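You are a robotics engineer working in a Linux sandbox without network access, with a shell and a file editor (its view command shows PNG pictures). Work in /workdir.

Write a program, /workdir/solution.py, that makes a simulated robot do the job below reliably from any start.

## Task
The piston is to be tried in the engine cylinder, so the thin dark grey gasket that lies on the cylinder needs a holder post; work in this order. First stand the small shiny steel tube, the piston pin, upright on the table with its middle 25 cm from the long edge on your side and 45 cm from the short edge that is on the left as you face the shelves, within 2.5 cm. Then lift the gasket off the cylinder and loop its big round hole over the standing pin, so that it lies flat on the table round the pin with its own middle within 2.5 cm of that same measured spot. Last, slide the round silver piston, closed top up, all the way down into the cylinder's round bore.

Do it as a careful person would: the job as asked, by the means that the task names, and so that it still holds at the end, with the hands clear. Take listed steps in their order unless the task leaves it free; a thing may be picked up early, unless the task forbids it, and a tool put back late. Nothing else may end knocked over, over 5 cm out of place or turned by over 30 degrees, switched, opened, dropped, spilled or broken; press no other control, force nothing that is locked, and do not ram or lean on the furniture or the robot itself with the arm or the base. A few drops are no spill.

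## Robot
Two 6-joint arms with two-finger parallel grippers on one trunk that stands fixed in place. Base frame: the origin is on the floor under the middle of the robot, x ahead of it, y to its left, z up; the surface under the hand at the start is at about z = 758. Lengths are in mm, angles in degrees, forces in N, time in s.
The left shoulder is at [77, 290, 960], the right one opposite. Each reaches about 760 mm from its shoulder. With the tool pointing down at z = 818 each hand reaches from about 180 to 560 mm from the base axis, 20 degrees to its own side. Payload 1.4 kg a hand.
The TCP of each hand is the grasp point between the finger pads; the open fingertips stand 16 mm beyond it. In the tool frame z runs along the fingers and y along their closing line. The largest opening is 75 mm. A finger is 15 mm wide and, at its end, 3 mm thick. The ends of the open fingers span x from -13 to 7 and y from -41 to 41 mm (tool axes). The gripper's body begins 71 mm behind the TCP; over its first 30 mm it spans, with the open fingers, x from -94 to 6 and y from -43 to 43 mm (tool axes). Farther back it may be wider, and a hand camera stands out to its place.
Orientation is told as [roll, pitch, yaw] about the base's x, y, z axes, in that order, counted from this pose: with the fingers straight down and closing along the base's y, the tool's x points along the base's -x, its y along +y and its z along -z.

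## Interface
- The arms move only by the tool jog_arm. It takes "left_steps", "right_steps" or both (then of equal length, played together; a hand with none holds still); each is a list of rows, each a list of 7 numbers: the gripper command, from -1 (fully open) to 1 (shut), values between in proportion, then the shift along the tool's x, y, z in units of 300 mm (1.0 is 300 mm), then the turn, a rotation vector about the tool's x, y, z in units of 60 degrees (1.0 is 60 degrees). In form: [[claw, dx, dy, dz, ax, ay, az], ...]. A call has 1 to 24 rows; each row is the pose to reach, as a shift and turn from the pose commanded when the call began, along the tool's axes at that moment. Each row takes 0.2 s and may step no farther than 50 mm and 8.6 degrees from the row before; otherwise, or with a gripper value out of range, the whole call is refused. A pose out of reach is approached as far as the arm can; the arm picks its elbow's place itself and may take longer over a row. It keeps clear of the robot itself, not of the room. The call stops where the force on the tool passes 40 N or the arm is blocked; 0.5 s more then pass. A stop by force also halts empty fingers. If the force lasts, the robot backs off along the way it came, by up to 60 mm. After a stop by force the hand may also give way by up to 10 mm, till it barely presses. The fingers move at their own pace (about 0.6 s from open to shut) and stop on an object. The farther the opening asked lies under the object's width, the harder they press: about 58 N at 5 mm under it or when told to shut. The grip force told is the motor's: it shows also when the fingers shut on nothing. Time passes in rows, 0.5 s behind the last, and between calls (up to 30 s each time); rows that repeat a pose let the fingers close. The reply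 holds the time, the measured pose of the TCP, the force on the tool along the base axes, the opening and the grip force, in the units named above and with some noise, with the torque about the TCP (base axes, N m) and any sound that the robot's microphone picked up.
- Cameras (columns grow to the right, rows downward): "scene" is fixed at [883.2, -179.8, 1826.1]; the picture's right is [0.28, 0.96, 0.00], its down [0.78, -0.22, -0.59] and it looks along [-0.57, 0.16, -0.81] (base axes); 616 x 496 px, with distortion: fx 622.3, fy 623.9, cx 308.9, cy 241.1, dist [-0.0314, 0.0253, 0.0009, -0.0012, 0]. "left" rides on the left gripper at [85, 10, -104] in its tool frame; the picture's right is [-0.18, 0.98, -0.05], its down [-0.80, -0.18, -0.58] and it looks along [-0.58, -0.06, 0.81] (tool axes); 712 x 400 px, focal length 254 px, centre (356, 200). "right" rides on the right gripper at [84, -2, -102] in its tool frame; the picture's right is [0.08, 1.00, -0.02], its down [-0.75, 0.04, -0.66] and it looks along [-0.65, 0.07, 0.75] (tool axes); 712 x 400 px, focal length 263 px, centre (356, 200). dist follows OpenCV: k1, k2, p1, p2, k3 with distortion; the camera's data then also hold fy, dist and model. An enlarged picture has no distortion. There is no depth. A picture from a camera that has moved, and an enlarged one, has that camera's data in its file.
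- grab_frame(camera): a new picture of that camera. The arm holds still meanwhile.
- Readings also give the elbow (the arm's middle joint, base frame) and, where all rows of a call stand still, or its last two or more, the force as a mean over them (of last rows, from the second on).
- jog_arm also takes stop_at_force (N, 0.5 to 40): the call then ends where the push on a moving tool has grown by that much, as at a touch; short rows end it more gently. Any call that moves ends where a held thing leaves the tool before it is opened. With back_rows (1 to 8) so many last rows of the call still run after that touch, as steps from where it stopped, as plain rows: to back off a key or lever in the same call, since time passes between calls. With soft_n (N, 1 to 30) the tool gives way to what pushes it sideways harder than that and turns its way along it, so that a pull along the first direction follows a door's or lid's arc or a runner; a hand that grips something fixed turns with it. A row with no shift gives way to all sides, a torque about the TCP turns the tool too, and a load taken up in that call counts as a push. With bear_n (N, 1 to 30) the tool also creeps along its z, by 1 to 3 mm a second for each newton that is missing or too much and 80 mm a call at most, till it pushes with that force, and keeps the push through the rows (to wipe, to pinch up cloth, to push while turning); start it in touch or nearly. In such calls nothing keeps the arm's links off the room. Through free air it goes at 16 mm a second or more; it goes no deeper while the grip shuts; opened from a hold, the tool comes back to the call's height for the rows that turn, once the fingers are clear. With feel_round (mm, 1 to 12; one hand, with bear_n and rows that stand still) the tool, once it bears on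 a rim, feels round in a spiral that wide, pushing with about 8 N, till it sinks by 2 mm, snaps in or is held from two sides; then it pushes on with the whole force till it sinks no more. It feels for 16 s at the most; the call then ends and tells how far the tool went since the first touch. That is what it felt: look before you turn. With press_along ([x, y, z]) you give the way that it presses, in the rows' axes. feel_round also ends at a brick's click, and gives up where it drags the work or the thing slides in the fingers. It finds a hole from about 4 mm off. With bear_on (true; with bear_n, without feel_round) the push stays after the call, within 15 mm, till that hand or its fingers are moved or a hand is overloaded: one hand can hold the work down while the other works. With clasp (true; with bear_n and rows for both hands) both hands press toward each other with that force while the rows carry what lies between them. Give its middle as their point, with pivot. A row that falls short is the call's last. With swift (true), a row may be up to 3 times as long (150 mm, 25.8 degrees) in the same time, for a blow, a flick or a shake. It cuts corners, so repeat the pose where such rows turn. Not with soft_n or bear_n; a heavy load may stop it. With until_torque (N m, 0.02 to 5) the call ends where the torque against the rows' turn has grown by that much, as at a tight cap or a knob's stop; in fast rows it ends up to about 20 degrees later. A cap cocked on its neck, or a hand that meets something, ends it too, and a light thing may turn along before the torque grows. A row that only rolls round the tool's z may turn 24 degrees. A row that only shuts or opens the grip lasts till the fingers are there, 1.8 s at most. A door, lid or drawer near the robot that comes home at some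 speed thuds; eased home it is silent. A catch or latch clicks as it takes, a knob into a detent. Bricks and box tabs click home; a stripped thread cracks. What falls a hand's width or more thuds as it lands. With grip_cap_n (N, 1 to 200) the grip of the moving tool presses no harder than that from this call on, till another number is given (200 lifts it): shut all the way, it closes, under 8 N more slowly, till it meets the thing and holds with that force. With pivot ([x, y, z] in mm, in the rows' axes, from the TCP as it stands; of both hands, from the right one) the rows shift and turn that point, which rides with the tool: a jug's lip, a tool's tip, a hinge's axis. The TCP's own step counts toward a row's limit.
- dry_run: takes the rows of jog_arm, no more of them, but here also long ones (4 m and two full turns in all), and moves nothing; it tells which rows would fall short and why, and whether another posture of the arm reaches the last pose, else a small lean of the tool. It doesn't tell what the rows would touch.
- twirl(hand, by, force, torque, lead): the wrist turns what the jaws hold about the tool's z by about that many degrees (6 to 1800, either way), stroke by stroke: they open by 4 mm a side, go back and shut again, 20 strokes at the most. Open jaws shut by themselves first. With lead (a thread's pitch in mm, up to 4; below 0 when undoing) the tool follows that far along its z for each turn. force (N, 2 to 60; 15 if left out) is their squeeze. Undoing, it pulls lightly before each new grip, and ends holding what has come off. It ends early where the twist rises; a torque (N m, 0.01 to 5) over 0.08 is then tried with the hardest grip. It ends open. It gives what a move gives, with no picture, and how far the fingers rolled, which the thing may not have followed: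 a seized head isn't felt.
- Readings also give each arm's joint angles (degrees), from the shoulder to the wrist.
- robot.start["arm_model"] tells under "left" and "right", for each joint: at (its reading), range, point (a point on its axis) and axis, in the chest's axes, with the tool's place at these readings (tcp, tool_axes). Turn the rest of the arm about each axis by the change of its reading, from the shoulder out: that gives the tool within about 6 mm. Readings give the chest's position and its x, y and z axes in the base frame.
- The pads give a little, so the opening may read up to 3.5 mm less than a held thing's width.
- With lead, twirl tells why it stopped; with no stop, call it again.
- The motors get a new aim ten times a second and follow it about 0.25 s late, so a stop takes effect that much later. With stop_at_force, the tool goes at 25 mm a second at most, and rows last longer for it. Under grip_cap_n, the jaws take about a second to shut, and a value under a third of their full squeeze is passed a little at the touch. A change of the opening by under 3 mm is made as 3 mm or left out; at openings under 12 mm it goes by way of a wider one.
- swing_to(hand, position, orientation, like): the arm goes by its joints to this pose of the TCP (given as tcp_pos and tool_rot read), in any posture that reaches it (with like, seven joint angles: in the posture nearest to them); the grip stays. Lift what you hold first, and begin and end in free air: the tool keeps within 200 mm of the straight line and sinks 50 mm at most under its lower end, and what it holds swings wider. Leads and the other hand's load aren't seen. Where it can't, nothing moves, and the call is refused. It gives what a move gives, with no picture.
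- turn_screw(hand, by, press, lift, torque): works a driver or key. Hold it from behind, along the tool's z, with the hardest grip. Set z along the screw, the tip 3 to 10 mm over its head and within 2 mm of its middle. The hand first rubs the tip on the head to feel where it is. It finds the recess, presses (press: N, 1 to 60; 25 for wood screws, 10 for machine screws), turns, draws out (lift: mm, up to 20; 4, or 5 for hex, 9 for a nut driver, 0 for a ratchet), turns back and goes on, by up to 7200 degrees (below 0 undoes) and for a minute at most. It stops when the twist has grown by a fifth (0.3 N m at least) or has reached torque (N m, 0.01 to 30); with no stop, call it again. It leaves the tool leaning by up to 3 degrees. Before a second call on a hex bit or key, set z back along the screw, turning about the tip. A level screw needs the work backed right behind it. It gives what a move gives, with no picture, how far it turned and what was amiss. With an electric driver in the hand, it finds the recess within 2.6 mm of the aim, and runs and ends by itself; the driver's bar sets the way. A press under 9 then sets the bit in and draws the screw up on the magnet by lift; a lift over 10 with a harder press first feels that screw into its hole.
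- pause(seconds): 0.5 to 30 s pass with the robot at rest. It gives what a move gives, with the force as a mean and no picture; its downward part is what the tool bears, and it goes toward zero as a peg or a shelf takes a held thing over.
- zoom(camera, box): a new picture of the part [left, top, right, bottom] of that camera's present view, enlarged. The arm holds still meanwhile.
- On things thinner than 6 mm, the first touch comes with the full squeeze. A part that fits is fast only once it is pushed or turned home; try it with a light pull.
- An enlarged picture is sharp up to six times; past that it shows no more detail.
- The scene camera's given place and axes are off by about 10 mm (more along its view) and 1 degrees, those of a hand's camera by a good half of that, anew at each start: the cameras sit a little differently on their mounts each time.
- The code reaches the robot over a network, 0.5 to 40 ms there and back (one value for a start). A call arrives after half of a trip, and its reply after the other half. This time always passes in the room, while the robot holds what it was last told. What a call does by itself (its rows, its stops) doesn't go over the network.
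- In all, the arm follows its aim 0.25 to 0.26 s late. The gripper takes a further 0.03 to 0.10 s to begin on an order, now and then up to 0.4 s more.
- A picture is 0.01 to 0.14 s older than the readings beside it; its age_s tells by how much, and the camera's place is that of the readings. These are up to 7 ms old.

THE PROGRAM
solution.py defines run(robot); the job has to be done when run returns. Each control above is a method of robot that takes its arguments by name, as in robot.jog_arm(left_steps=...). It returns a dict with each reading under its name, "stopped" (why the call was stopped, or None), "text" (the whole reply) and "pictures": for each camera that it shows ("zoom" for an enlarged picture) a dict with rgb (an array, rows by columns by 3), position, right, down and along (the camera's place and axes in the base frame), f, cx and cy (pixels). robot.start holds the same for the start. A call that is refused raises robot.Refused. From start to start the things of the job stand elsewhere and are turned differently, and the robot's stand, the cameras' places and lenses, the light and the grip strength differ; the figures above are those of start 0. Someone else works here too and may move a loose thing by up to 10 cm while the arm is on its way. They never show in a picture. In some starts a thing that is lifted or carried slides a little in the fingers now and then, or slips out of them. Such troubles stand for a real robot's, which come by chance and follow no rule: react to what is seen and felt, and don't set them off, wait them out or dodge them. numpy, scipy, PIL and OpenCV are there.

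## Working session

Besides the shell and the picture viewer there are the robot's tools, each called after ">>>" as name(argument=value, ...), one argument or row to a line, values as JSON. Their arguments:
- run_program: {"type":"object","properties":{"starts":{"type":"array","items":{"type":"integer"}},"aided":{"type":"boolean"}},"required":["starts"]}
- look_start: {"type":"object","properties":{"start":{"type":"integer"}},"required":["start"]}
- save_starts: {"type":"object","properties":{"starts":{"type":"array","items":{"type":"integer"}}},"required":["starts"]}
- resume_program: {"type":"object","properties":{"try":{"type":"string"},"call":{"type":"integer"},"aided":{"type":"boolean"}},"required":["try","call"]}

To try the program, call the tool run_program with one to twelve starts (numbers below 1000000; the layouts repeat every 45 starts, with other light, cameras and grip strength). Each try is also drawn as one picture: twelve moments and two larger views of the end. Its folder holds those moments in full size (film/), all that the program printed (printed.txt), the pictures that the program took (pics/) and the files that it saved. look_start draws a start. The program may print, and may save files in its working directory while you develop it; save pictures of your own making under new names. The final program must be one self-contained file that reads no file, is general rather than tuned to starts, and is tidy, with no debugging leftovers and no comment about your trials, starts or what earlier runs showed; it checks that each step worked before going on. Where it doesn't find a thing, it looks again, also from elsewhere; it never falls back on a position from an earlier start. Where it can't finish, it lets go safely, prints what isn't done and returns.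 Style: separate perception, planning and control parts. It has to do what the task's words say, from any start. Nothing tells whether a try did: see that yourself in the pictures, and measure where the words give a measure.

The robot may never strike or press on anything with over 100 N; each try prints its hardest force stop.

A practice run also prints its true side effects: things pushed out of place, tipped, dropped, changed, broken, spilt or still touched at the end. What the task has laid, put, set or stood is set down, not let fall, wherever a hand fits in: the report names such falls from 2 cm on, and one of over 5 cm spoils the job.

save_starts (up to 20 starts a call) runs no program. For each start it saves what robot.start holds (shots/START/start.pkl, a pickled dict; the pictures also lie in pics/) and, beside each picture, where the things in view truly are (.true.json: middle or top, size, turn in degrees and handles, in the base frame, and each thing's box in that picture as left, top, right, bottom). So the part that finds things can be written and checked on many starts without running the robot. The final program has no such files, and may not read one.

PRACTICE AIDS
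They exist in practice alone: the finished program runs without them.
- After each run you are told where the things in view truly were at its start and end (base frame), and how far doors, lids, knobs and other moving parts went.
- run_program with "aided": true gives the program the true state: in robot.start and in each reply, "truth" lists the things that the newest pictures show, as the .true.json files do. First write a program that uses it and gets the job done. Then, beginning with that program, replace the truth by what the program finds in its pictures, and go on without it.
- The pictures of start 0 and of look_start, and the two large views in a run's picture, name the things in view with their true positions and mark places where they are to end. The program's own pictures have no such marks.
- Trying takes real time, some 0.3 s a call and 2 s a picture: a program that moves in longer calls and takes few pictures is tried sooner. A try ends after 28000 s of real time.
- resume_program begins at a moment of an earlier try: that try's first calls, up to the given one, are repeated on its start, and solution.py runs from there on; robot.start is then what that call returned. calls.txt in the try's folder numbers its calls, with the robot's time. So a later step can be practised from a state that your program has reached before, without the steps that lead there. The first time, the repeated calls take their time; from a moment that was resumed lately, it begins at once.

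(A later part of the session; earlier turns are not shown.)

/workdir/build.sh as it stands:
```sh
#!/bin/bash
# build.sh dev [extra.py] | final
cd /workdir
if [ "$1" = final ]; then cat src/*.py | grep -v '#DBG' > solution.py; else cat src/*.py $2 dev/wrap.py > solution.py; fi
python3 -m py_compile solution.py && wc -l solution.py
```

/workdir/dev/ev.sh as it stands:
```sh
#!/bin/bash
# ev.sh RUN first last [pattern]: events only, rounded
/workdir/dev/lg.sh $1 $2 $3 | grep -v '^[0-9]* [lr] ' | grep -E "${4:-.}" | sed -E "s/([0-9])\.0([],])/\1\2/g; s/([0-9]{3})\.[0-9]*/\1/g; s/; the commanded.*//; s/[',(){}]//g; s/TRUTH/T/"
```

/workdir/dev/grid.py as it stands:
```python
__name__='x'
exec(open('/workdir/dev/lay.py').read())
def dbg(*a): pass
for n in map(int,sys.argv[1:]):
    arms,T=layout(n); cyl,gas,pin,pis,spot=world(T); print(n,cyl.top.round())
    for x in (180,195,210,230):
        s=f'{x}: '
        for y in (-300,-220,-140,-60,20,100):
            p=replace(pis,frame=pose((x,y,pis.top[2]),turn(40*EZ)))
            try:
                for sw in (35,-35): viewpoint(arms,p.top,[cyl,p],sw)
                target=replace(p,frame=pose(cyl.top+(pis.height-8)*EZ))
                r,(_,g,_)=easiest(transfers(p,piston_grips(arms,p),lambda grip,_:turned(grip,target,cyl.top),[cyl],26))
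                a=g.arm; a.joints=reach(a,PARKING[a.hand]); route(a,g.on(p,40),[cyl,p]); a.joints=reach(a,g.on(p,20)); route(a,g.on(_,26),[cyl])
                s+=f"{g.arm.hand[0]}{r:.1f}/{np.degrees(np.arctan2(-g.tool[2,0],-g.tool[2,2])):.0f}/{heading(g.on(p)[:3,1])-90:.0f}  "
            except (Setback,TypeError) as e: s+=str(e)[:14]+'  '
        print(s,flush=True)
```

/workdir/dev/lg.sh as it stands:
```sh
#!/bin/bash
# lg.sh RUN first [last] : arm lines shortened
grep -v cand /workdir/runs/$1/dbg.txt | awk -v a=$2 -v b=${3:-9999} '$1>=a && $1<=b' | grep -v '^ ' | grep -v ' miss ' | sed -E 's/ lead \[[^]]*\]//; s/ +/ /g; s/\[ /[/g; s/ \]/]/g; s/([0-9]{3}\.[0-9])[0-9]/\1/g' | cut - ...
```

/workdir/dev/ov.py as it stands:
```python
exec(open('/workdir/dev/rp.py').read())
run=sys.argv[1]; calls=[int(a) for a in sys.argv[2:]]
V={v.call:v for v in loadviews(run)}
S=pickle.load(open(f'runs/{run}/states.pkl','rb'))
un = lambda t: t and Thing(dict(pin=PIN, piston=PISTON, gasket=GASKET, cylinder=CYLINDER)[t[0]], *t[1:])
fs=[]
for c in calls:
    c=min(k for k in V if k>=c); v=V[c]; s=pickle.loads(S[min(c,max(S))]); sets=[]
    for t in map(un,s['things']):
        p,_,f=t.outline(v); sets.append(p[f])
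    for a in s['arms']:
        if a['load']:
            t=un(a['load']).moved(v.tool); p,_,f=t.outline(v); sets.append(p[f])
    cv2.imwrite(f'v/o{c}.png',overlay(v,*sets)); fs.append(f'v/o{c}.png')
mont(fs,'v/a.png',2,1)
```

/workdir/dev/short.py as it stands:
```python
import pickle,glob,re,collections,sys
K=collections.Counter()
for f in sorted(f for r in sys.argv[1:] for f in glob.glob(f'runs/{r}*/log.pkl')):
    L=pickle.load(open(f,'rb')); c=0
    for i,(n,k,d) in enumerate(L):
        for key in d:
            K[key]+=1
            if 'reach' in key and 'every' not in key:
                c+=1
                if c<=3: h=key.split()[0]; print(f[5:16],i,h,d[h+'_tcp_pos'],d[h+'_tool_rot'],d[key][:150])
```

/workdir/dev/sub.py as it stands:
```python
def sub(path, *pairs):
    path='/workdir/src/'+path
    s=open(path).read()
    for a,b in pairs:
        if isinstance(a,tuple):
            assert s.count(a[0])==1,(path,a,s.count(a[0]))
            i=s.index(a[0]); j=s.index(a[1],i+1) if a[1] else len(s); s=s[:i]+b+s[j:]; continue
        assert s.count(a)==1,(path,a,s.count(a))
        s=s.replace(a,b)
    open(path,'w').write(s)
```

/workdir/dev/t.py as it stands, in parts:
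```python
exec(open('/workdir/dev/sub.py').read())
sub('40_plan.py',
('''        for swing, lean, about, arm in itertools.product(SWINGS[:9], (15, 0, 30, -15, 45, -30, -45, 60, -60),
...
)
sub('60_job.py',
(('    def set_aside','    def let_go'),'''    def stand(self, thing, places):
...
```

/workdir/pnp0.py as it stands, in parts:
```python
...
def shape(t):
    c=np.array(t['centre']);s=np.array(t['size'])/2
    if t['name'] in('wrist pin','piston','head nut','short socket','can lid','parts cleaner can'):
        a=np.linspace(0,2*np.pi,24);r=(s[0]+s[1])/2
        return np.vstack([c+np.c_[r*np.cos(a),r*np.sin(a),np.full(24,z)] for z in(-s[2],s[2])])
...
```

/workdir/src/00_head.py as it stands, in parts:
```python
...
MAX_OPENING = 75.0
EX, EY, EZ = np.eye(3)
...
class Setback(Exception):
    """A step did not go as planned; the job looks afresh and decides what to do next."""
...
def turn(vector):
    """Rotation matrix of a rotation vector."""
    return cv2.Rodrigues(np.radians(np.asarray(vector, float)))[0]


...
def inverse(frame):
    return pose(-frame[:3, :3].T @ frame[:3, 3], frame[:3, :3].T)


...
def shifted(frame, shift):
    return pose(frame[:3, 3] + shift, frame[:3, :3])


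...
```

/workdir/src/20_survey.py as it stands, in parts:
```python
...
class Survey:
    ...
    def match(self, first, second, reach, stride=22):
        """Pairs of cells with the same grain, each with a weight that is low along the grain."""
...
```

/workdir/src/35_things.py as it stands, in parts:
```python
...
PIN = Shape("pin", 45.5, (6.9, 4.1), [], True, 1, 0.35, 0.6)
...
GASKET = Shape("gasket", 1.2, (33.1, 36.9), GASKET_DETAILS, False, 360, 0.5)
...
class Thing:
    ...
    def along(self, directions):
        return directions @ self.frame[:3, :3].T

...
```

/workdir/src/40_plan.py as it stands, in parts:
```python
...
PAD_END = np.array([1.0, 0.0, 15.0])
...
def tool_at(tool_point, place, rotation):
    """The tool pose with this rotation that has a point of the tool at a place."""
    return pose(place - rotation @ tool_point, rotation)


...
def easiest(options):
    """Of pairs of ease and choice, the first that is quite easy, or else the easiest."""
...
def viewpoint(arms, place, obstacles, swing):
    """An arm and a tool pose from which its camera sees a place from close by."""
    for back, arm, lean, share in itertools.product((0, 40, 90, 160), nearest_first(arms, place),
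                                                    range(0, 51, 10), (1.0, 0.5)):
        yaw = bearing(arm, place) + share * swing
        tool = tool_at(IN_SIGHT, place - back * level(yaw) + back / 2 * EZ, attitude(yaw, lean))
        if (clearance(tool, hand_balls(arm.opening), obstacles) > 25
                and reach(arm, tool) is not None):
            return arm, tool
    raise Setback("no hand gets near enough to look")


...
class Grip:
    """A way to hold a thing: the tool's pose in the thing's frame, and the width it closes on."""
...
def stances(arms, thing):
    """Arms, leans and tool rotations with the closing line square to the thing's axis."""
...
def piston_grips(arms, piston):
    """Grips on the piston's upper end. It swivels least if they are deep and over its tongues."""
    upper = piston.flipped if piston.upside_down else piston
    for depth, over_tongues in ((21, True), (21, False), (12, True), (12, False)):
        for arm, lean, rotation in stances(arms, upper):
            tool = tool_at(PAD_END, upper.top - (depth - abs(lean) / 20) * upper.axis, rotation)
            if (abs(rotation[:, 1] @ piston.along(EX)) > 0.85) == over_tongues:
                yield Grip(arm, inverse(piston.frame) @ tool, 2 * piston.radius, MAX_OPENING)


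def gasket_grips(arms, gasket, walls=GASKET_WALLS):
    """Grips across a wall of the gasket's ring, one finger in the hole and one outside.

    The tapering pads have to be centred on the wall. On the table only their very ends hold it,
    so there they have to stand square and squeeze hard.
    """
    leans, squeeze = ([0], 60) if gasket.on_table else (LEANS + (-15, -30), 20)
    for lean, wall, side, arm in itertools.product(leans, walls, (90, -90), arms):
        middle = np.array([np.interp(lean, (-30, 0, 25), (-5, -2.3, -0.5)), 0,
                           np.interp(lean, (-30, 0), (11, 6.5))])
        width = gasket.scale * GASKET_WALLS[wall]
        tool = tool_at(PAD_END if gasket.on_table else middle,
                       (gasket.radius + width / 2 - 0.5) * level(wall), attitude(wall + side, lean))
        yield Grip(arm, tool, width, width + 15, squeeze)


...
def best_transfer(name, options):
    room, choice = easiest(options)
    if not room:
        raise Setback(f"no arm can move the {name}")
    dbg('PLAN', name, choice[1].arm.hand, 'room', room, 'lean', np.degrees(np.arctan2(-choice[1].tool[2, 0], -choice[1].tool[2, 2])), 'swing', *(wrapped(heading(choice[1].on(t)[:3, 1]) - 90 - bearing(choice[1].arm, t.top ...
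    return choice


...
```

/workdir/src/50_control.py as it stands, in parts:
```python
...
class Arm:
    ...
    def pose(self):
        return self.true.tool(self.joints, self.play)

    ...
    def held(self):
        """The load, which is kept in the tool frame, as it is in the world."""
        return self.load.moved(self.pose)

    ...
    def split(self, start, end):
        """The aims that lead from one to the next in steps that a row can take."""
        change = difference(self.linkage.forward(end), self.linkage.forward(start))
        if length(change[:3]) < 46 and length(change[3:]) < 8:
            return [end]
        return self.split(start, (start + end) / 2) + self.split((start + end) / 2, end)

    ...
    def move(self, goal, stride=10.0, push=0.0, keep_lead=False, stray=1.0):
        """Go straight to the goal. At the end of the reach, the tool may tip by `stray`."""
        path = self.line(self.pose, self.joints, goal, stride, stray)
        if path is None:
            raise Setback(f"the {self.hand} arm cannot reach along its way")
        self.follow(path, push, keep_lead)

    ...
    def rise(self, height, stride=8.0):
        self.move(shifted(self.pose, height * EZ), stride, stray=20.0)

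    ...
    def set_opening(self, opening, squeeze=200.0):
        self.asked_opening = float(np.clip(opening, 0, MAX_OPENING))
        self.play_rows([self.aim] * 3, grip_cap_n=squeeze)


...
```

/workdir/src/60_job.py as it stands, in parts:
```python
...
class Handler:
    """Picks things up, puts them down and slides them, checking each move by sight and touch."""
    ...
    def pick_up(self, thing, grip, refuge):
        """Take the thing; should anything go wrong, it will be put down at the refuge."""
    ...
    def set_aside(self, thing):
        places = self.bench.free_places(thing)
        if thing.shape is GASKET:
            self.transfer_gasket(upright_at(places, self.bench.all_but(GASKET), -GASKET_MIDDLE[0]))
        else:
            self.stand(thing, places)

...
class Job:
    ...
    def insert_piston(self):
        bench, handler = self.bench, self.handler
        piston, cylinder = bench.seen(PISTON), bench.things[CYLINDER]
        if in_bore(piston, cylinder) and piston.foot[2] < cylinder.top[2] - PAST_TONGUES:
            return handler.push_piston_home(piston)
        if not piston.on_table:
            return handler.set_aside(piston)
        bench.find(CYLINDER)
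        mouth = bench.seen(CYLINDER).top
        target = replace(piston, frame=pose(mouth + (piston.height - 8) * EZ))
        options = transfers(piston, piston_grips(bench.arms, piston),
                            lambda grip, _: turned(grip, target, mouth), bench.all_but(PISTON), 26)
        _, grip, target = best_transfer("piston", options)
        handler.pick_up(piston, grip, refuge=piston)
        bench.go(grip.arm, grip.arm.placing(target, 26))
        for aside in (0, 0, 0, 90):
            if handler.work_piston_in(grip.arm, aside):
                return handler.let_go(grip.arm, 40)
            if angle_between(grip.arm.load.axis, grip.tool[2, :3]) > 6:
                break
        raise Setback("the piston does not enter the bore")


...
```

```bash
cd /workdir; python3 - <<'E'
exec(open('dev/sub.py').read())
sub('40_plan.py',(('''    for depth, over_tongues in ((21, True)''','''def gasket_grips'''),'''    ranked = sorted(enumerate(stances(arms, upper)),
                    key=lambda item: item[0] + 60 * (abs(item[1][2][:, 1] @ piston.along(EX)) < 0.85))
    for depth, (_, (arm, lean, rotation)) in itertools.product((21, 12), ranked):
        tool = tool_at(PAD_END, upper.top - (depth - abs(lean) / 20) * upper.axis, rotation)
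        yield Grip(arm, inverse(piston.frame) @ tool, 2 * piston.radius, MAX_OPENING)


'''),('range(0, 51, 10), (1.0, 0.5)):','range(0, 51, 10), (1.0, 0.5, 2.5)):'))
sub('60_job.py',('''        _, grip, target = best_transfer("piston", options)
        handler.pick_up(piston, grip, refuge=piston)
''','''        direct = easiest(options)
        if not direct[0]:
            return handler.set_aside(piston)
        _, grip, target = best_transfer("piston", [direct])
        handler.pick_up(piston, grip, refuge=piston)
'''))
E
grep -n "def viewpoint" -A12 src/40_plan.py; grep -n "def bare_places" -A25 src/20_survey.py
```

```text
125:def viewpoint(arms, place, obstacles, swing):
126-    """An arm and a tool pose from which its camera sees a place from close by."""
127-    for back, arm, lean, share in itertools.product((0, 40, 90, 160), nearest_first(arms, place),
128-                                                    range(0, 51, 10), (1.0, 0.5, 2.5)):
129-        yaw = bearing(arm, place) + share * swing
130-        tool = tool_at(IN_SIGHT, place - back * level(yaw) + back / 2 * EZ, attitude(yaw, lean))
131-        if (clearance(tool, hand_balls(arm.opening), obstacles) > 25
132-                and reach(arm, tool) is not None):
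133-            return arm, tool
134-    raise Setback("no hand gets near enough to look")
135-
136-
137-def route(arm, goal, obstacles, gap=15.0, stride=22.0):
182:    def bare_places(self, radius, stride=20):
183-        """Places round which more than one picture shows nothing but a plain surface."""
184-        rooms = [cv2.distanceTransform(self.grain(view)[1], cv2.DIST_L2, 3)[::stride, ::stride]
185-                 for view in self.views]
186-        bare = np.sum(self.CHART.cell * np.array(rooms) > radius, 0) > 1
187-        return self.CHART.places(stride * np.argwhere(bare)[:, ::-1])
188-
189-    def partners(self, view, count=6):
190-        """The earlier pictures that share the most table with this one."""
191-        columns, rows = (np.arange(0, n, 24) for n in self.CHART.size)
192-        places = self.CHART.places(np.dstack(np.meshgrid(columns, rows)))
193-
194-        def near(other):
195-            return other.shows(places) & (length(places - other.eye) < 2 * other.lens[0, 0])
196-
197-        own, earlier = near(view), self.views[:self.views.index(view)]
198-        return sorted(earlier, key=lambda other: -(own & near(other)).sum())[:count]
199-
200-    def match_with_earlier(self, view, reach, grains):
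201-        for other in self.partners(view):
202-            for key in {view, other} - set(grains):
203-                grains[key] = self.grain(key)
204-            found = self.match(grains[other], grains[view], reach)
205-            if len(found) >= 5:
206-                first, second, weights = map(np.array, zip(*found))
207-                self.matches[other, view] = (other.project(self.CHART.places(first)),
```

```bash
cd /workdir; python3 - <<'E'
exec(open('dev/sub.py').read())
sub('40_plan.py',('(1.0, 0.5, 2.5)):','(1.0, 0.5)):'),
('''    raise Setback("no hand gets near enough to look")
''','''    if abs(swing) < 60:
        return viewpoint(arms, place, obstacles, np.sign(swing) * 85)
    raise Setback("no hand gets near enough to look")
'''))
E
./build.sh dev; OMP_NUM_THREADS=1 timeout 300 python3 dev/grid.py 0
cat > dev/_inj.py <<'E'

_put = Handler.put_down; _done = []
def _inject(self, arm, target):
    key = int(abs(arm.robot.start['left_tcp_pos'][0] * 10))
    if target.shape is (PIN, GASKET, PIN)[key % 3] and not _done:
        _done.append(1); dbg('INJECT', target.shape.name)
        if target.shape is PIN:
            arm.rise(25); arm.move(arm.pose @ pose(rotation=turn((12, 25 if key % 2 else -25, 0))), stray=25)
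        else:
            arm.rise(25); arm.move(shifted(arm.pose, (0.5 + 0.2 * (key % 2)) * (target.top - arm.held.top) * [1, 1, 0]), stray=25)
        arm.set_opening(50); arm.set_opening(50); arm.rise(30); arm.set_opening(0)
        raise Setback('injected drop')
    return _put(self, arm, target)
Handler.put_down = _inject
E
./build.sh dev dev/_inj.py
```

```text
2486 solution.py
0 [ 355. -147.  827.]
180: no hand gets n  no hand gets n  cannot unpack   cannot unpack   cannot unpack   cannot unpack   
195: no hand gets n  cannot unpack   r1.0/-0/10  r1.0/-0/1  r1.0/-0/7  r1.0/-0/11  
210: cannot unpack   cannot unpack   r1.0/-0/27  r1.0/-0/18  r1.0/-0/25  r1.0/-0/29  
230: r1.0/-0/-40  r1.0/-0/45  l1.0/25/-154  r1.0/-0/55  r1.0/-0/62  r1.0/-0/67  
2500 solution.py
```

>>> run_program(
  starts=[66,71,93,94,95,96],
  aided=true,
)

```text
start 66: the program ran to its end; ended at 671 s after 332 calls; force stops 0; side effects: none; picture: runs/051_start66/film.png
truly, at the start (base frame, mm): 
truly, at the end (base frame, mm): 
Setback: injected drop.
Setback: the cylinder is not where it was.
Setback: the cylinder is not where it was.
The job is done.

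start 71: the program ran to its end; ended at 539 s after 259 calls; force stops 0; side effects: none; picture: runs/051_start71/film.png
truly, at the start (base frame, mm): wrist pin middle [626.0, 92.0, 788.0], turned -61.0 degrees; folding table top top [681.0, -197.0, 767.0], turned -85.0 degrees; steel head gasket middle [575.0, -36.0, 842.0], turned -85.0 degrees; piston middle [311.0, -20.0, 788.0], turned -41.0 degrees; cylinder bore top [574.0, -21.0, 767.0], turned -97.0 degrees; engine cylinder middle [574.0, -25.0, 804.0], turned -85.0 degrees
truly, at the end (base frame, mm): wrist pin middle [436.0, 241.0, 788.0], turned -63.0 degrees; folding table top top [681.0, -197.0, 767.0], turned -85.0 degrees; steel head gasket middle [434.0, 237.0, 767.0], turned -99.0 degrees; piston middle [569.0, -21.0, 788.0], turned -33.0 degrees; cylinder bore top [569.0, -20.0, 767.0], turned -94.0 degrees; cylinder stud middle [555.0, 586.0, 771.0], turned -82.0 degrees; cylinder stud middle [560.0, 606.0, 771.0], turned -84.0 degrees
truly, parts that move: small torque wrench setting grip turns from 0 (shut) to 270 (open) degrees: 0 at the start, 0 to 0 on the way, 0 at the end
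Setback: injected drop.
The job is done.

start 93: the program ran to its end; ended at 584 s after 277 calls; force stops 0; side effects: none; picture: runs/051_start93/film.png
truly, at the start (base frame, mm): wrist pin middle [568.0, 140.0, 788.0], turned 146.0 degrees; folding table top top [656.0, -358.0, 764.0], turned -95.0 degrees; steel head gasket middle [499.0, -175.0, 831.0], turned -95.0 degrees; piston middle [274.0, -42.0, 783.0], turned 51.0 degrees; cylinder bore top [500.0, -160.0, 765.0], turned -107.0 degrees; engine cylinder middle [500.0, -163.0, 797.0], turned -95.0 degrees
truly, at the end (base frame, mm): wrist pin middle [485.0, 114.0, 788.0], turned 136.0 degrees; folding table top top [656.0, -358.0, 764.0], turned -95.0 degrees; steel head gasket middle [491.0, 113.0, 765.0], turned -47.0 degrees; piston middle [497.0, -162.0, 783.0], turned 116.0 degrees; short socket middle [567.0, -509.0, 778.0], turned -149.0 degrees; steel rule middle [588.0, -536.0, 766.0], turned 178.0 degrees
truly, parts that move: small torque wrench setting grip turns from 0 (shut) to 270 (open) degrees: 0 at the start, 0 to 0 on the way, 0 at the end
Setback: injected drop.
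Setback: the piston is not where it was.
The job is done.

start 94: the program ran to its end; ended at 498 s after 240 calls; force stops 0; side effects: none; picture: runs/051_start94/film.png
truly, at the start (base frame, mm): wrist pin middle [728.0, 71.0, 777.0], turned 168.0 degrees; folding table top top [610.0, -339.0, 754.0], turned -96.0 degrees; steel head gasket middle [570.0, -163.0, 828.0], turned -96.0 degrees; piston middle [408.0, -41.0, 775.0], turned 124.0 degrees; cylinder bore top [572.0, -148.0, 754.0], turned -108.0 degrees; engine cylinder middle [572.0, -152.0, 790.0], turned -96.0 degrees; cylinder stud middle [641.0, 454.0, 758.0], turned -93.0 degrees; cylinder stud middle [645.0, 494.0, 758.0], turned -97.0 degrees; cylinder stud middle [649.0, 474.0, 758.0], turned -95.0 degrees; cylinder stud middle [653.0, 512.0, 758.0], turned -99.0 degrees; short socket middle [564.0, -416.0, 768.0], turned -86.0 degrees
truly, at the end (base frame, mm): wrist pin middle [458.0, 137.0, 777.0], turned 160.0 degrees; folding table top top [610.0, -339.0, 754.0], turned -96.0 degrees; steel head gasket middle [458.0, 134.0, 755.0], turned -37.0 degrees; piston middle [572.0, -145.0, 775.0], turned 120.0 degrees; cylinder bore top [572.0, -145.0, 754.0], turned -111.0 degrees; steel rule middle [536.0, -515.0, 755.0], turned 176.0 degrees; small torque wrench setting grip middle [459.0, -711.0, 771.0], turned to 0.0 degrees (shut 0.0, open 270.0); can lid middle [636.0, -467.0, 936.0], turned -21.0 degrees; short socket middle [564.0, -416.0, 768.0], turned -86.0 degrees; small ratchet middle [575.0, -560.0, 764.0], turned -167.0 degrees; parts cleaner can middle [636.0, -467.0, 844.0], turned -21.0 degrees
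truly, parts that move: small torque wrench setting grip turns from 0 (shut) to 270 (open) degrees: 0 at the start, 0 to 0 on the way, 0 at the end
Setback: injected drop.
The job is done.

start 95: the program ran to its end; ended at 637 s after 312 calls; force stops 0; side effects: none; picture: runs/051_start95/film.png
truly, at the start (base frame, mm): wrist pin middle [633.0, 35.0, 786.0], turned -96.0 degrees; folding table top top [665.0, -264.0, 761.0], turned -89.0 degrees; steel head gasket middle [607.0, -97.0, 832.0], turned -89.0 degrees; piston middle [433.0, -142.0, 781.0], turned 64.0 degrees; engine cylinder middle [607.0, -84.0, 796.0], turned -89.0 degrees
truly, at the end (base frame, mm): wrist pin middle [450.0, 186.0, 786.0], turned -88.0 degrees; folding table top top [665.0, -264.0, 761.0], turned -89.0 degrees; steel head gasket middle [449.0, 181.0, 762.0], turned -86.0 degrees; piston middle [602.0, -81.0, 781.0], turned 57.0 degrees; cylinder stud middle [587.0, 525.0, 765.0], turned -86.0 degrees
truly, parts that move: small torque wrench setting grip turns from 0 (shut) to 270 (open) degrees: 0 at the start, 0 to 0 on the way, 0 at the end
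Setback: injected drop.
Setback: the piston is not where it was.
Setback: the right arm stopped (stopped in row 7 (right hand): the held thing left the tool; the commanded pose is now the measured one).
The job is done.

start 96: the program ran to its end; ended at 470 s after 226 calls; force stops 0; side effects: none; picture: runs/051_start96/film.png
truly, at the start (base frame, mm): wrist pin middle [643.0, 97.0, 785.0], turned -174.0 degrees; folding table top top [653.0, -293.0, 762.0], turned -90.0 degrees; steel head gasket middle [518.0, -88.0, 829.0], turned -90.0 degrees; piston middle [272.0, -107.0, 781.0], turned -47.0 degrees; cylinder bore top [518.0, -72.0, 762.0], turned -102.0 degrees; engine cylinder middle [518.0, -75.0, 795.0], turned -90.0 degrees; cylinder stud middle [595.0, 500.0, 766.0], turned -87.0 degrees; cylinder stud middle [595.0, 538.0, 766.0], turned -91.0 degrees; cylinder stud middle [601.0, 518.0, 766.0], turned -89.0 degrees; cylinder stud middle [601.0, 558.0, 766.0], turned -93.0 degrees
truly, at the end (base frame, mm): wrist pin middle [447.0, 164.0, 785.0], turned -174.0 degrees; folding table top top [653.0, -293.0, 762.0], turned -90.0 degrees; steel head gasket middle [442.0, 161.0, 763.0], turned -109.0 degrees; piston middle [517.0, -70.0, 781.0], turned -24.0 degrees; short socket middle [591.0, -447.0, 776.0], turned -81.0 degrees; small torque wrench setting grip middle [545.0, -680.0, 779.0], turned to 0.0 degrees (shut 0.0, open 270.0)
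truly, parts that move: small torque wrench setting grip turns from 0 (shut) to 270 (open) degrees: 0 at the start, 0 to 0 on the way, 0 at the end
Setback: injected drop.
The job is done.
```

```bash
cd /workdir; python3 dev/res.py 051; python3 dev/short.py 051; for s in 66 71 93 94 95 96; do echo "== $s"; grep -A40 INJECT runs/051_start$s/dbg.txt | grep "INJECT\|TRUTH" | cut -c1-150; done; n=$(grep -m1 "PLAN piston" runs/051_start66/dbg.txt | cut -d' ' -f1); dev/ev.sh 051_start66 $((n-1)) 300 "cylinder|SETB|HOLD|ENTRY"
```

```text
051_start66 332 pin [-5. -1.] 0 gasket [-1. -2.] 0 piston [ -1.   3. -14.] cyl [-2.  0.] 6.0 dips 1 plans ngggsss setb 3
051_start71 259 pin [-3. -1.] 0 gasket [ 1. -3.] 0 piston [ -1.   3. -16.] cyl [-4.  1.] 3.0 dips 1 plans nnnggs setb 1
051_start93 277 pin [-0. -6.] 180 gasket [ 0. -0.] 0 piston [  0.   3. -14.] cyl [-3. -2.] 5.0 dips 1 plans nnggss setb 2
051_start94 240 pin [-3.  4.] 0 gasket [0. 4.] 0 piston [  0.   3. -15.] cyl [0. 4.] -3.0 dips 1 plans ngggs setb 1
051_start95 312 pin [ 1. -2.] 0 gasket [ 6. -3.] 0 piston [  1.   3. -15.] cyl [-6.  0.] -3.0 dips 1 plans ngggsss setb 3
051_start96 226 pin [-2. -1.] 0 gasket [ 1. -6.] 0 piston [  0.   3. -14.] cyl [-1.  2.] 2.0 dips 1 plans nnggs setb 1
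== 66
106 INJECT gasket
== 71
64 INJECT pin
75 TRUTH {'st pin': ([607.0, 124.0, 774.0], 49.0, 90)}
== 93
62 INJECT pin
73 TRUTH {'st pin': ([581.0, 145.0, 771.0], 105.0, 90)}
== 94
115 INJECT gasket
128 TRUTH {'gasket': ([497.0, 4.0, 755.0], -101.0, 0)}
148 TRUTH {'gasket': ([496.0, 6.0, 770.0], -101.0, 0)}
150 TRUTH {'gasket': ([458.0, 134.0, 821.0], -37.0, 0)}
== 95
109 INJECT gasket
122 TRUTH {'gasket': ([486.0, 107.0, 762.0], -91.0, 0)}
142 TRUTH {'gasket': ([487.0, 107.0, 777.0], -87.0, 1)}
144 TRUTH {'gasket': ([446.0, 181.0, 829.0], -86.0, 1)}
== 96
61 INJECT pin
72 TRUTH {'st pin': ([627.0, 85.0, 785.0], -177.0, 0)}
175 MEASURE cylinder [368 -86.83 823] [-2.74 -1.41 -3.66] -85.63 1.01 0.72 0.96 tilted 1.84 0.73
183 HOLD piston [0.17 0.43 0.01] -0.45 0.81 tilted [0.1 0.37 0.18] [0.28 0.05] 0.83
186 HOLD piston [-0.14 0.27 0.1] 0.3 0.91 tilted [-0.14 0.27 0.02] [0.14 0.15] 0.84
187 GLANCE cylinder [370 -88.06 824] [1.84 -1.24 0.22] -85.34 0.59
187 SETBACK the cylinder is not where it was
189 HOLD piston [0.17 -0.16 0.06] -0.0 0.85 tilted [0.12 -0.18 0.15] [0.1 0.11] 0.86
229 MEASURE cylinder [368 -86.55 823] [0.47 0.27 -3.69] -85.29 1.01 0.72 0.96 tilted 1.03 0.78
238 HOLD piston [-0.09 0.53 0.55] -0.45 0.85 tilted [-0.2 0.47 0.79] [0.39 0.22] 0.82
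241 HOLD piston [-0.07 -0.04 -0.38] -0.08 0.81 tilted [-0.03 -0.01 -0.47] [-0.12 0.04] 0.81
242 GLANCE cylinder [369 -87.39 824] [0.53 -0.84 0.4] -85.26 0.58
242 SETBACK the cylinder is not where it was
244 HOLD piston [-0.04 0.14 -0.05] -0.16 0.82 tilted [-0.03 0.14 -0.07] [-0.02 -0.04] 0.82
284 MEASURE cylinder [369 -90.36 823] [0.84 -3.81 -3.65] -85.43 1.01 0.75 0.96 tilted 0.94 0.77
294 HOLD piston [-0.41 0.07 -0.31] -0.62 0.81 tilted [-0.49 0.03 -0.15] [0.22 0.12] 0.84
297 HOLD piston [0.43 0.2 -0.05] 0.08 0.82 tilted [0.41 0.21 -0.02] [-0.01 0.11] 0.81
298 GLANCE cylinder [370 -90.59 824] [0.88 -0.22 0.44] -85.3 0.61
```

```bash
cd /workdir; python3 dev/ov.py 051_start66 175 187; cat > dev/sup.py <<'E'
import re,glob,sys,collections
D=collections.defaultdict(list)
for d in sorted(f for r in sys.argv[1:] for f in glob.glob(f'runs/{r}*')):
    for l in open(d+'/dbg.txt'):
        m=re.match(r'(\d+) (MEASURE|GLANCE) (\w+) \[.*?\] \[.*?\] (.*)',l)
        if m:
            v=m[4].split(); D[m[2],m[3]].append((float(v[2] if m[2]=='MEASURE' else v[1]),d[5:].replace('start','')+':'+m[1]))
        m=re.match(r'(\d+) BORE .* (\S+)$',l)
        if m: D['BORE',''].append((float(m[2]),d[5:].replace('start','')+':'+m[1]))
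for k,v in sorted(D.items()):
    v.sort(); print(k,len(v),'median',v[len(v)//2][0],' '.join(f'{a}@{b}' for a,b in [x for x in v if x[0]>0.45][:9]))
E
python3 dev/sup.py 039 040_start4[6-9] 040_start5 047 051; sed -n 40,135p src/35_things.py
```

```text
('BORE', '') 39 median 0.83 0.7@040_51:200 0.72@051_95:310 0.73@040_57:200 0.74@039_74:199 0.74@047_92:194 0.74@051_93:276 0.74@051_96:224 0.75@051_71:257 0.76@047_62:196
('GLANCE', 'cylinder') 38 median 0.88 0.58@051_66:242 0.59@051_66:187 0.61@051_66:298 0.65@051_93:243 0.69@039_67:161 0.73@047_63:163 0.76@040_46:159 0.76@040_54:166 0.78@047_61:197
('GLANCE', 'gasket') 77 median 0.91 0.78@039_68:90 0.8@047_64:86 0.83@051_93:135 0.83@051_96:115 0.85@039_50:107 0.85@039_74:102 0.85@040_55:102 0.85@051_93:119 0.86@039_69:103
('GLANCE', 'pin') 42 median 0.98 0.87@039_69:55 0.88@051_71:112 0.88@051_71:88 0.89@051_93:86 0.92@039_67:55 0.92@040_57:55 0.92@047_73:54 0.95@039_49:55 0.95@039_74:55
('GLANCE', 'piston') 58 median 0.88 0.8@039_69:154 0.81@051_94:192 0.83@047_71:190 0.83@051_71:214 0.83@051_95:265 0.84@039_49:201 0.84@039_50:154 0.84@047_61:186 0.85@039_74:152
('MEASURE', 'cylinder') 96 median 0.88 0.67@040_55:195 0.7@047_91:233 0.71@047_66:144 0.71@047_66:233 0.71@047_66:284 0.72@047_66:340 0.72@051_66:175 0.72@051_66:229 0.73@047_60:198
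('MEASURE', 'gasket') 137 median 0.92 0.8@051_96:112 0.82@051_93:116 0.83@040_51:87 0.85@040_59:90 0.86@039_68:87 0.86@047_64:83 0.88@039_67:187 0.88@040_48:85 0.88@040_55:87
('MEASURE', 'pin') 182 median 0.98 0.48@051_96:76 0.86@051_71:108 0.87@047_73:77 0.88@051_71:85 0.89@047_73:133 0.89@051_93:83 0.9@047_73:51 0.92@040_51:79 0.92@047_92:182
('MEASURE', 'piston') 68 median 0.97 0.62@047_71:221 0.82@039_68:189 0.91@039_49:186 0.94@040_53:214 0.94@040_58:143 0.95@039_72:138 0.95@039_74:143 0.95@040_55:142 0.95@047_70:137

    def underside(self, eye):
        """Parts of a barrel's outline that show only when it has fallen over."""
        top, foot = self.ring(0, eye), self.ring(self.height, eye)
        from_above, from_below = np.array([eye[2], -self.height - eye[2]]) > 0.1 * length(eye)
        between_tongues = np.abs(foot[0][:, :1]) < self.radius * np.cos(np.radians(TONGUE_ANGLE))
        hem = foot[0] + self.tongues * between_tongues * EZ
        return [(*top[:2], (top[2] > 0.1) & ~from_above), (hem, foot[1], (foot[2] > 0.1) | from_below),
                (hem * [self.hollow, self.hollow, 1], foot[1], np.full(36, from_below))]


def mirrored(half):
    """The corners of a level outline that is symmetric about its x axis."""
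    return [(x, y, 0) for x, y in half] + [(x, -y, 0) for x, y in half[::-1]]


DECK = mirrored([(-50.7, 25.2), (-25.3, 50.6), (25.9, 50.7), (58.8, 47.7), (75, 41.9), (82.2, 21)])
SLOT = mirrored([(52.8, 29.3), (72.3, 29.3)])
DECK_RIM = polyline(DECK, 15, closed=True)
GASKET_DETAILS = [polyline(DECK, 5, closed=True), polyline(SLOT, 5, closed=True, trim=3),
                  *(circle(3.9, 6, hole) for hole in mirrored([(-30.3, 32.2), (26.8, 34.6)]))]
DECK_DETAILS = [(0.976 * points, tangents) for points, tangents in GASKET_DETAILS]
GASKET_MIDDLE = (15.75, 0, 0)
GASKET_WALLS = {180: 17.6, 135: 20.6, -135: 20.6, 90: 17.6, -90: 17.6}  # heading: width
POCKETS = [circle(9.85, 12, middle) for middle in mirrored([(-12.8, 12.8), (12.8, 12.8)])]
RING_GROOVES = (3.46, 4.74, 6.8, 8.06, 11.06, 12.32)
PIN_HOLE_DEPTH, PIN_HOLE_RADIUS = 22.0, 7.0
TONGUE_ANGLE, PAST_TONGUES = 54.0, 7.5

PIN = Shape("pin", 45.5, (6.9, 4.1), [], True, 1, 0.35, 0.6)
PISTON = Shape("piston", 37.5, (32.0,), POCKETS, True, 90, 1.3, 0.9, RING_GROOVES, 6.0)
CROWN = Shape("crown", 0.0, (), POCKETS, False, 90, 0.0)
GASKET = Shape("gasket", 1.2, (33.1, 36.9), GASKET_DETAILS, False, 360, 0.5)
CYLINDER = Shape("cylinder", 66.8, (32.5,), DECK_DETAILS, False, 360, 9.0)


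@dataclass
class Thing:
    """A shape as found. Support is the share of its outline that the pictures show.

    Scale is its size against the usual one, and stretch a further factor on its height alone.
    """

    shape: Shape
    frame: np.ndarray
    scale: float = 1.0
    support: float = 0.0
    stretch: float = 1.0

    @property
    def top(self):
        return self.frame[:3, 3]

    @property
    def axis(self):
        return self.frame[:3, 2]

    @property
    def yaw(self):
        return heading(self.frame[:3, 0])

    @property
    def radius(self):
        return self.scale * self.shape.radius

    @property
    def height(self):
        return self.scale * self.stretch * self.shape.height

    @property
    def weight(self):
        return self.scale ** 3 * self.shape.weight

    @property
    def tilt(self):
        return angle_between(self.axis, EZ)

    @property
    def foot(self):
        return self.top - self.height * self.axis

    @property
    def bottom(self):
        return self.skin[:, 2].min()

    @property
    def level(self):
        return self.tilt < 5

    @property
    def upside_down(self):
        return self.tilt > 135

    @property
    def on_table(self):
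        return self.level and abs(self.foot[2] - TABLE_Z) < 6
```

View /workdir/v/a.png

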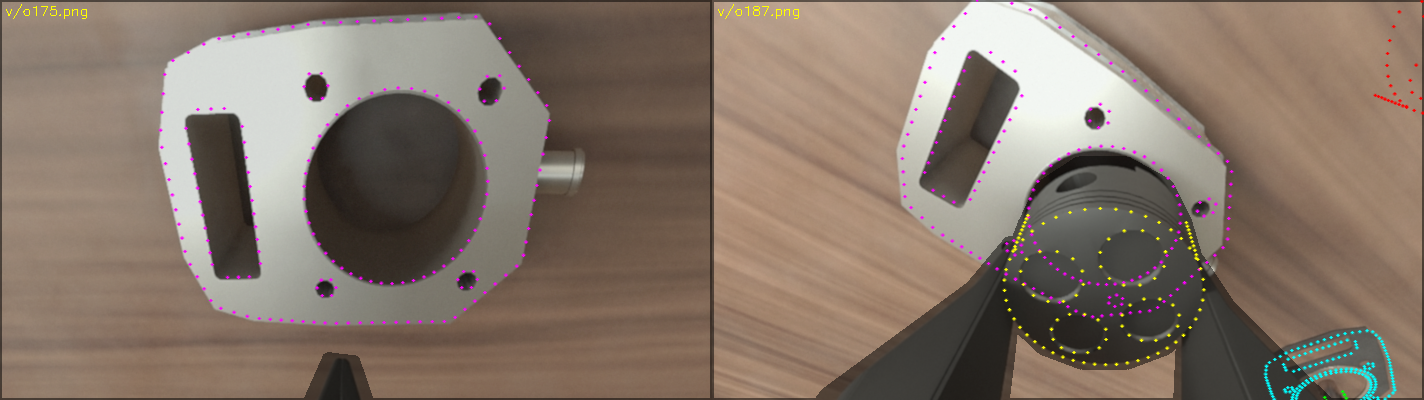

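```bash
cd /workdir; sed -n 135,330p src/35_things.py | grep -v '^$'
```

```text
        return self.level and abs(self.foot[2] - TABLE_Z) < 6
    @property
    def levelled(self):
        return replace(self, frame=pose(self.top, turn(self.yaw * EZ)))
    @property
    def flipped(self):
        """The same body, with its other end taken for the top."""
        return replace(self, frame=self.frame @ pose(-self.height * EZ, turn(180 * EX)))
    def at(self, points):
        """Where points of the usual-sized shape are on this thing."""
        return carry(self.frame, self.scale * np.multiply(points, (1, 1, self.stretch)))
    def spun(self, angle):
        return replace(self, frame=self.frame @ pose(rotation=turn(angle * EZ)))
    def along(self, directions):
        return directions @ self.frame[:3, :3].T
    def moved(self, motion):
        return replace(self, frame=motion @ self.frame)
    def distance(self, points):
        """How far the points are from a simple body that encloses this thing."""
        local = carry(inverse(self.frame), points) / self.scale
        if self.shape.barrel:
            beyond = length(local[..., :2]) - self.shape.radius
        else:
            outward = np.cross(EZ, DECK_RIM[1])
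            beyond = (local @ outward.T - (DECK_RIM[0] * outward).sum(1)).max(-1) - 1.3
        height = self.height / self.scale
        gap = box_distance(np.stack([beyond, local[..., 2]], -1), (-np.inf, -height), (0, 0))
        if self.shape is CYLINDER:
            gap = np.minimum(gap, box_distance(local, (-75, -11, -height), (-50, 11, -15)))
        return self.scale * gap
    @property
    def skin(self):
        """Points round the top and the foot."""
        rim = circle(self.shape.radius, 12) if self.shape.barrel else DECK_RIM
        return self.at(np.vstack([rim[0], rim[0] - self.shape.height * EZ]))
    def outline(self, view):
        """Edge points, their tangents, and which of them face the view."""
        eye = carry(inverse(self.frame), view.eye) / self.scale
        shown = eye[2] > 0.1 * length(eye) or not self.shape.barrel
        parts = [(*self.shape.face, np.full(len(self.shape.face[0]), shown))]
        if self.shape.barrel:
            parts += self.shape.flanks(eye, view.pixels_per_mm(self.top))
            parts += [(points, tangents, facing & (self.axis[2] < 0.5))
                      for points, tangents, facing in self.shape.underside(eye)]
        points, tangents, facing = joined(*parts)
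        return self.at(points), self.along(tangents), facing
    def evidence(self, views):
        """How clearly, from 0 to 1, the views show edges where this thing has them."""
        clear, shown = 0.0, 20.0
        for view in views:
            points, tangents, facing = self.outline(view)
            found = edge_evidence(view, points[facing], tangents[facing])
            clear, shown = clear + found[0].sum(), shown + found[1].sum()
        return clear / shown
def fit(thing, views, reach=3.0, shift=(5, 5, 1), tilt=0.0, size=0.0):
    """The thing fitted to the views; shift, tilt and size say how uncertain each still is."""
    def changed(values):
        growth = values[6] * thing.height * EZ
        return replace(thing, frame=shifted(nudged(thing.frame, values[:6]), growth),
                       scale=thing.scale * (1 + values[6]))
    spread = np.r_[shift, tilt, tilt, 5.0, size]
    reaches = [max(0.5, reach * share) for share in (1, 0.7, 0.45, 0.3, 0.2, 0)]
    values, shares = fit_edges(views, lambda v, view: changed(v).outline(view), np.zeros(7),
                               spread, reaches)
    support = shares[:, 0] @ shares[:, 1] / max(shares[:, 0].sum(), 0.4)
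    return replace(changed(values), support=support)
def rated(thing, views):
    """The thing with the support that it has if each view may be a millimetre or two off."""
    showing = closest_views(thing, views) or views
    supports = [fit(thing, [view], 2.0, (1.5, 1.5, 1.5)).support for view in showing]
    return replace(thing, support=np.mean(supports))
def scan(thing, view, reach):
    """The thing shifted level, within reach, to where its outline meets the most edges."""
    points, tangents, facing = thing.outline(view)
    steps = np.arange(-reach, reach, 0.6)
    shifts = np.array(list(itertools.product(steps, steps, [0])))
    return thing.moved(pose(best_shift(view, points[facing], tangents[facing], shifts)))
def refit(thing, view, shift, tilt=0.0, spin=0.0, starts=16):
    """The best of several fits that start as far from the thing as it may have moved."""
    spread = np.r_[shift, tilt, tilt, min(spin, thing.shape.symmetry)]
    changes = np.random.default_rng(0).uniform(-1, 1, (starts, 6)) * spread
    guesses = [thing, scan(thing, view, 15)]
    guesses += [replace(guess, frame=nudged(guess.frame, change))
                for guess, change in zip(guesses * starts, changes)]
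    best = best_supported(fit(guess, [view], 4.0, shift, tilt) for guess in guesses)
    steps = (0, -3.5, -2, -1.3, 1.3, 2, 3.5) if thing.shape.grooves else (0,)
    return max((fit(best.moved(pose(step * best.axis)), [view], 1.0, shift, tilt) for step in steps),
               key=lambda found: found.evidence([view]))
def best_supported(things):
    return max(things, key=lambda thing: thing.support)
def faintest_circle(thing, views):
    """How clearly the least clear of the thing's circles shows; this tells look-alikes apart."""
    def clarity(radius):
        points, tangents = circle(radius, 48)
        clear, shown = np.hstack([edge_evidence(view, thing.at(points), thing.along(tangents))
                                  for view in views]).sum(1)
        return clear / max(shown, 1)
    return min(map(clarity, thing.shape.circles))
def with_tongues(piston, views):
    """The piston turned so that its x axis runs through the two tongues of its skirt.
    The crown looks the same every quarter turn, but the pin holes lie between the tongues.
    """
    ring, runs = circle(PIN_HOLE_RADIUS, 24)
    votes = np.zeros(2)
    for view, quarter in itertools.product(views, range(4)):
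        outward, sideways = level(90 * quarter), level(90 * quarter + 90)
        bulge = np.sqrt(PISTON.radius ** 2 - ring[:, :1] ** 2)
        points = piston.at(bulge * outward + ring[:, :2] @ [sideways, EZ] - PIN_HOLE_DEPTH * EZ)
        tangents = piston.along(runs[:, :2] @ [sideways, EZ])
        clear, shown = np.max([edge_evidence(view, points + slip * EZ, tangents, 0.05)
                               for slip in (-1, 0, 1)], 0)
        facing = max(unit(view.eye - points.mean(0)) @ piston.along(outward) - 0.05, 0)
        votes[quarter % 2] += facing ** 2 * (clear - 0.3 * shown).mean()
        if facing: dbg('   tongue', quarter, facing, clear.mean(), shown.mean())  #DBG
    return replace(piston, frame=piston.frame @ pose(rotation=turn(90 * votes.argmin() * EZ)))
def in_bore(piston, cylinder):
    return piston.tilt < 10 and length((piston.top - cylinder.top)[:2]) < 15
def piston_in_bore(piston, cylinder, views):
    """The piston at the depth in the bore at which the views show the pockets of its crown."""
    mouth = cylinder.at(circle(cylinder.shape.radius - 2, 36)[0])
    through_mouth = [view.only(mouth) for view in views]
    def seeing(guess):
        return views if guess.top[2] > cylinder.top[2] else through_mouth
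    guesses = [Thing(CROWN, pose(cylinder.top + height * EZ, turn(yaw * EZ)), piston.scale)
               for height in np.arange(-cylinder.height - 3, 2) + piston.height
               for yaw in np.arange(-45, 45, 3) + piston.yaw]
    guesses.sort(key=lambda guess: -guess.evidence(seeing(guess)))
    crown = best_supported(fit(guess, seeing(guess), shift=(2, 2, 3), tilt=3)
                           for guess in guesses[:12])
    return replace(crown, shape=PISTON)
def edge_field(views, chart, z, radius=0.0):
    """The views' mean edge directions, as doubled angles, in the plane at height z.
    With a radius, each edge is taken for one side of a lying barrel and counts for its axis.
    """
    field, seen = np.zeros((*chart.size[::-1], 2), np.float32), np.float32(2)
    for view in views:
        places, runs, strength = view.edges_on_plane(z, 2.0 * view.lens[0, 0])
        rays = places - view.eye
        inward = radius * unit(np.cross(rays, runs))
        places = places + inward - rays * inward[:, 2:] / rays[:, 2:]
        cells = ((places[:, :2] - chart.low) / chart.cell).round().astype(int)
        inside = ((cells >= 0) & (cells < chart.size)).all(1)
        weight = length(runs) * strength ** 2 / (strength ** 2 + 0.04 ** 2)
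        votes = weight[:, None] * level(2 * heading(runs.T))[:, :2]
        np.add.at(field, tuple(cells[inside, ::-1].T), votes[inside])
        seen = seen + np.float32(chart.cover(view, view.free, 3.0, z))
    return cv2.GaussianBlur(field, (0, 0), 1.0) / seen[..., None]
def usual_levels(shape, rest=0.0):
    """Heights of the top, each with its sizes, for a thing that stands on one `rest` high."""
    return [(TABLE_Z + scale * (rest + shape.height), np.arange(0.93, 1.08, 0.035) if rest else [scale])
            for scale in np.arange(0.92, 1.16, 0.03)]
def round_places(shape, views, chart, levels, count):
    """The likeliest places of the shape's circles."""
    found = []
    for z, sizes in levels:
        field = edge_field(views, chart, z)
```

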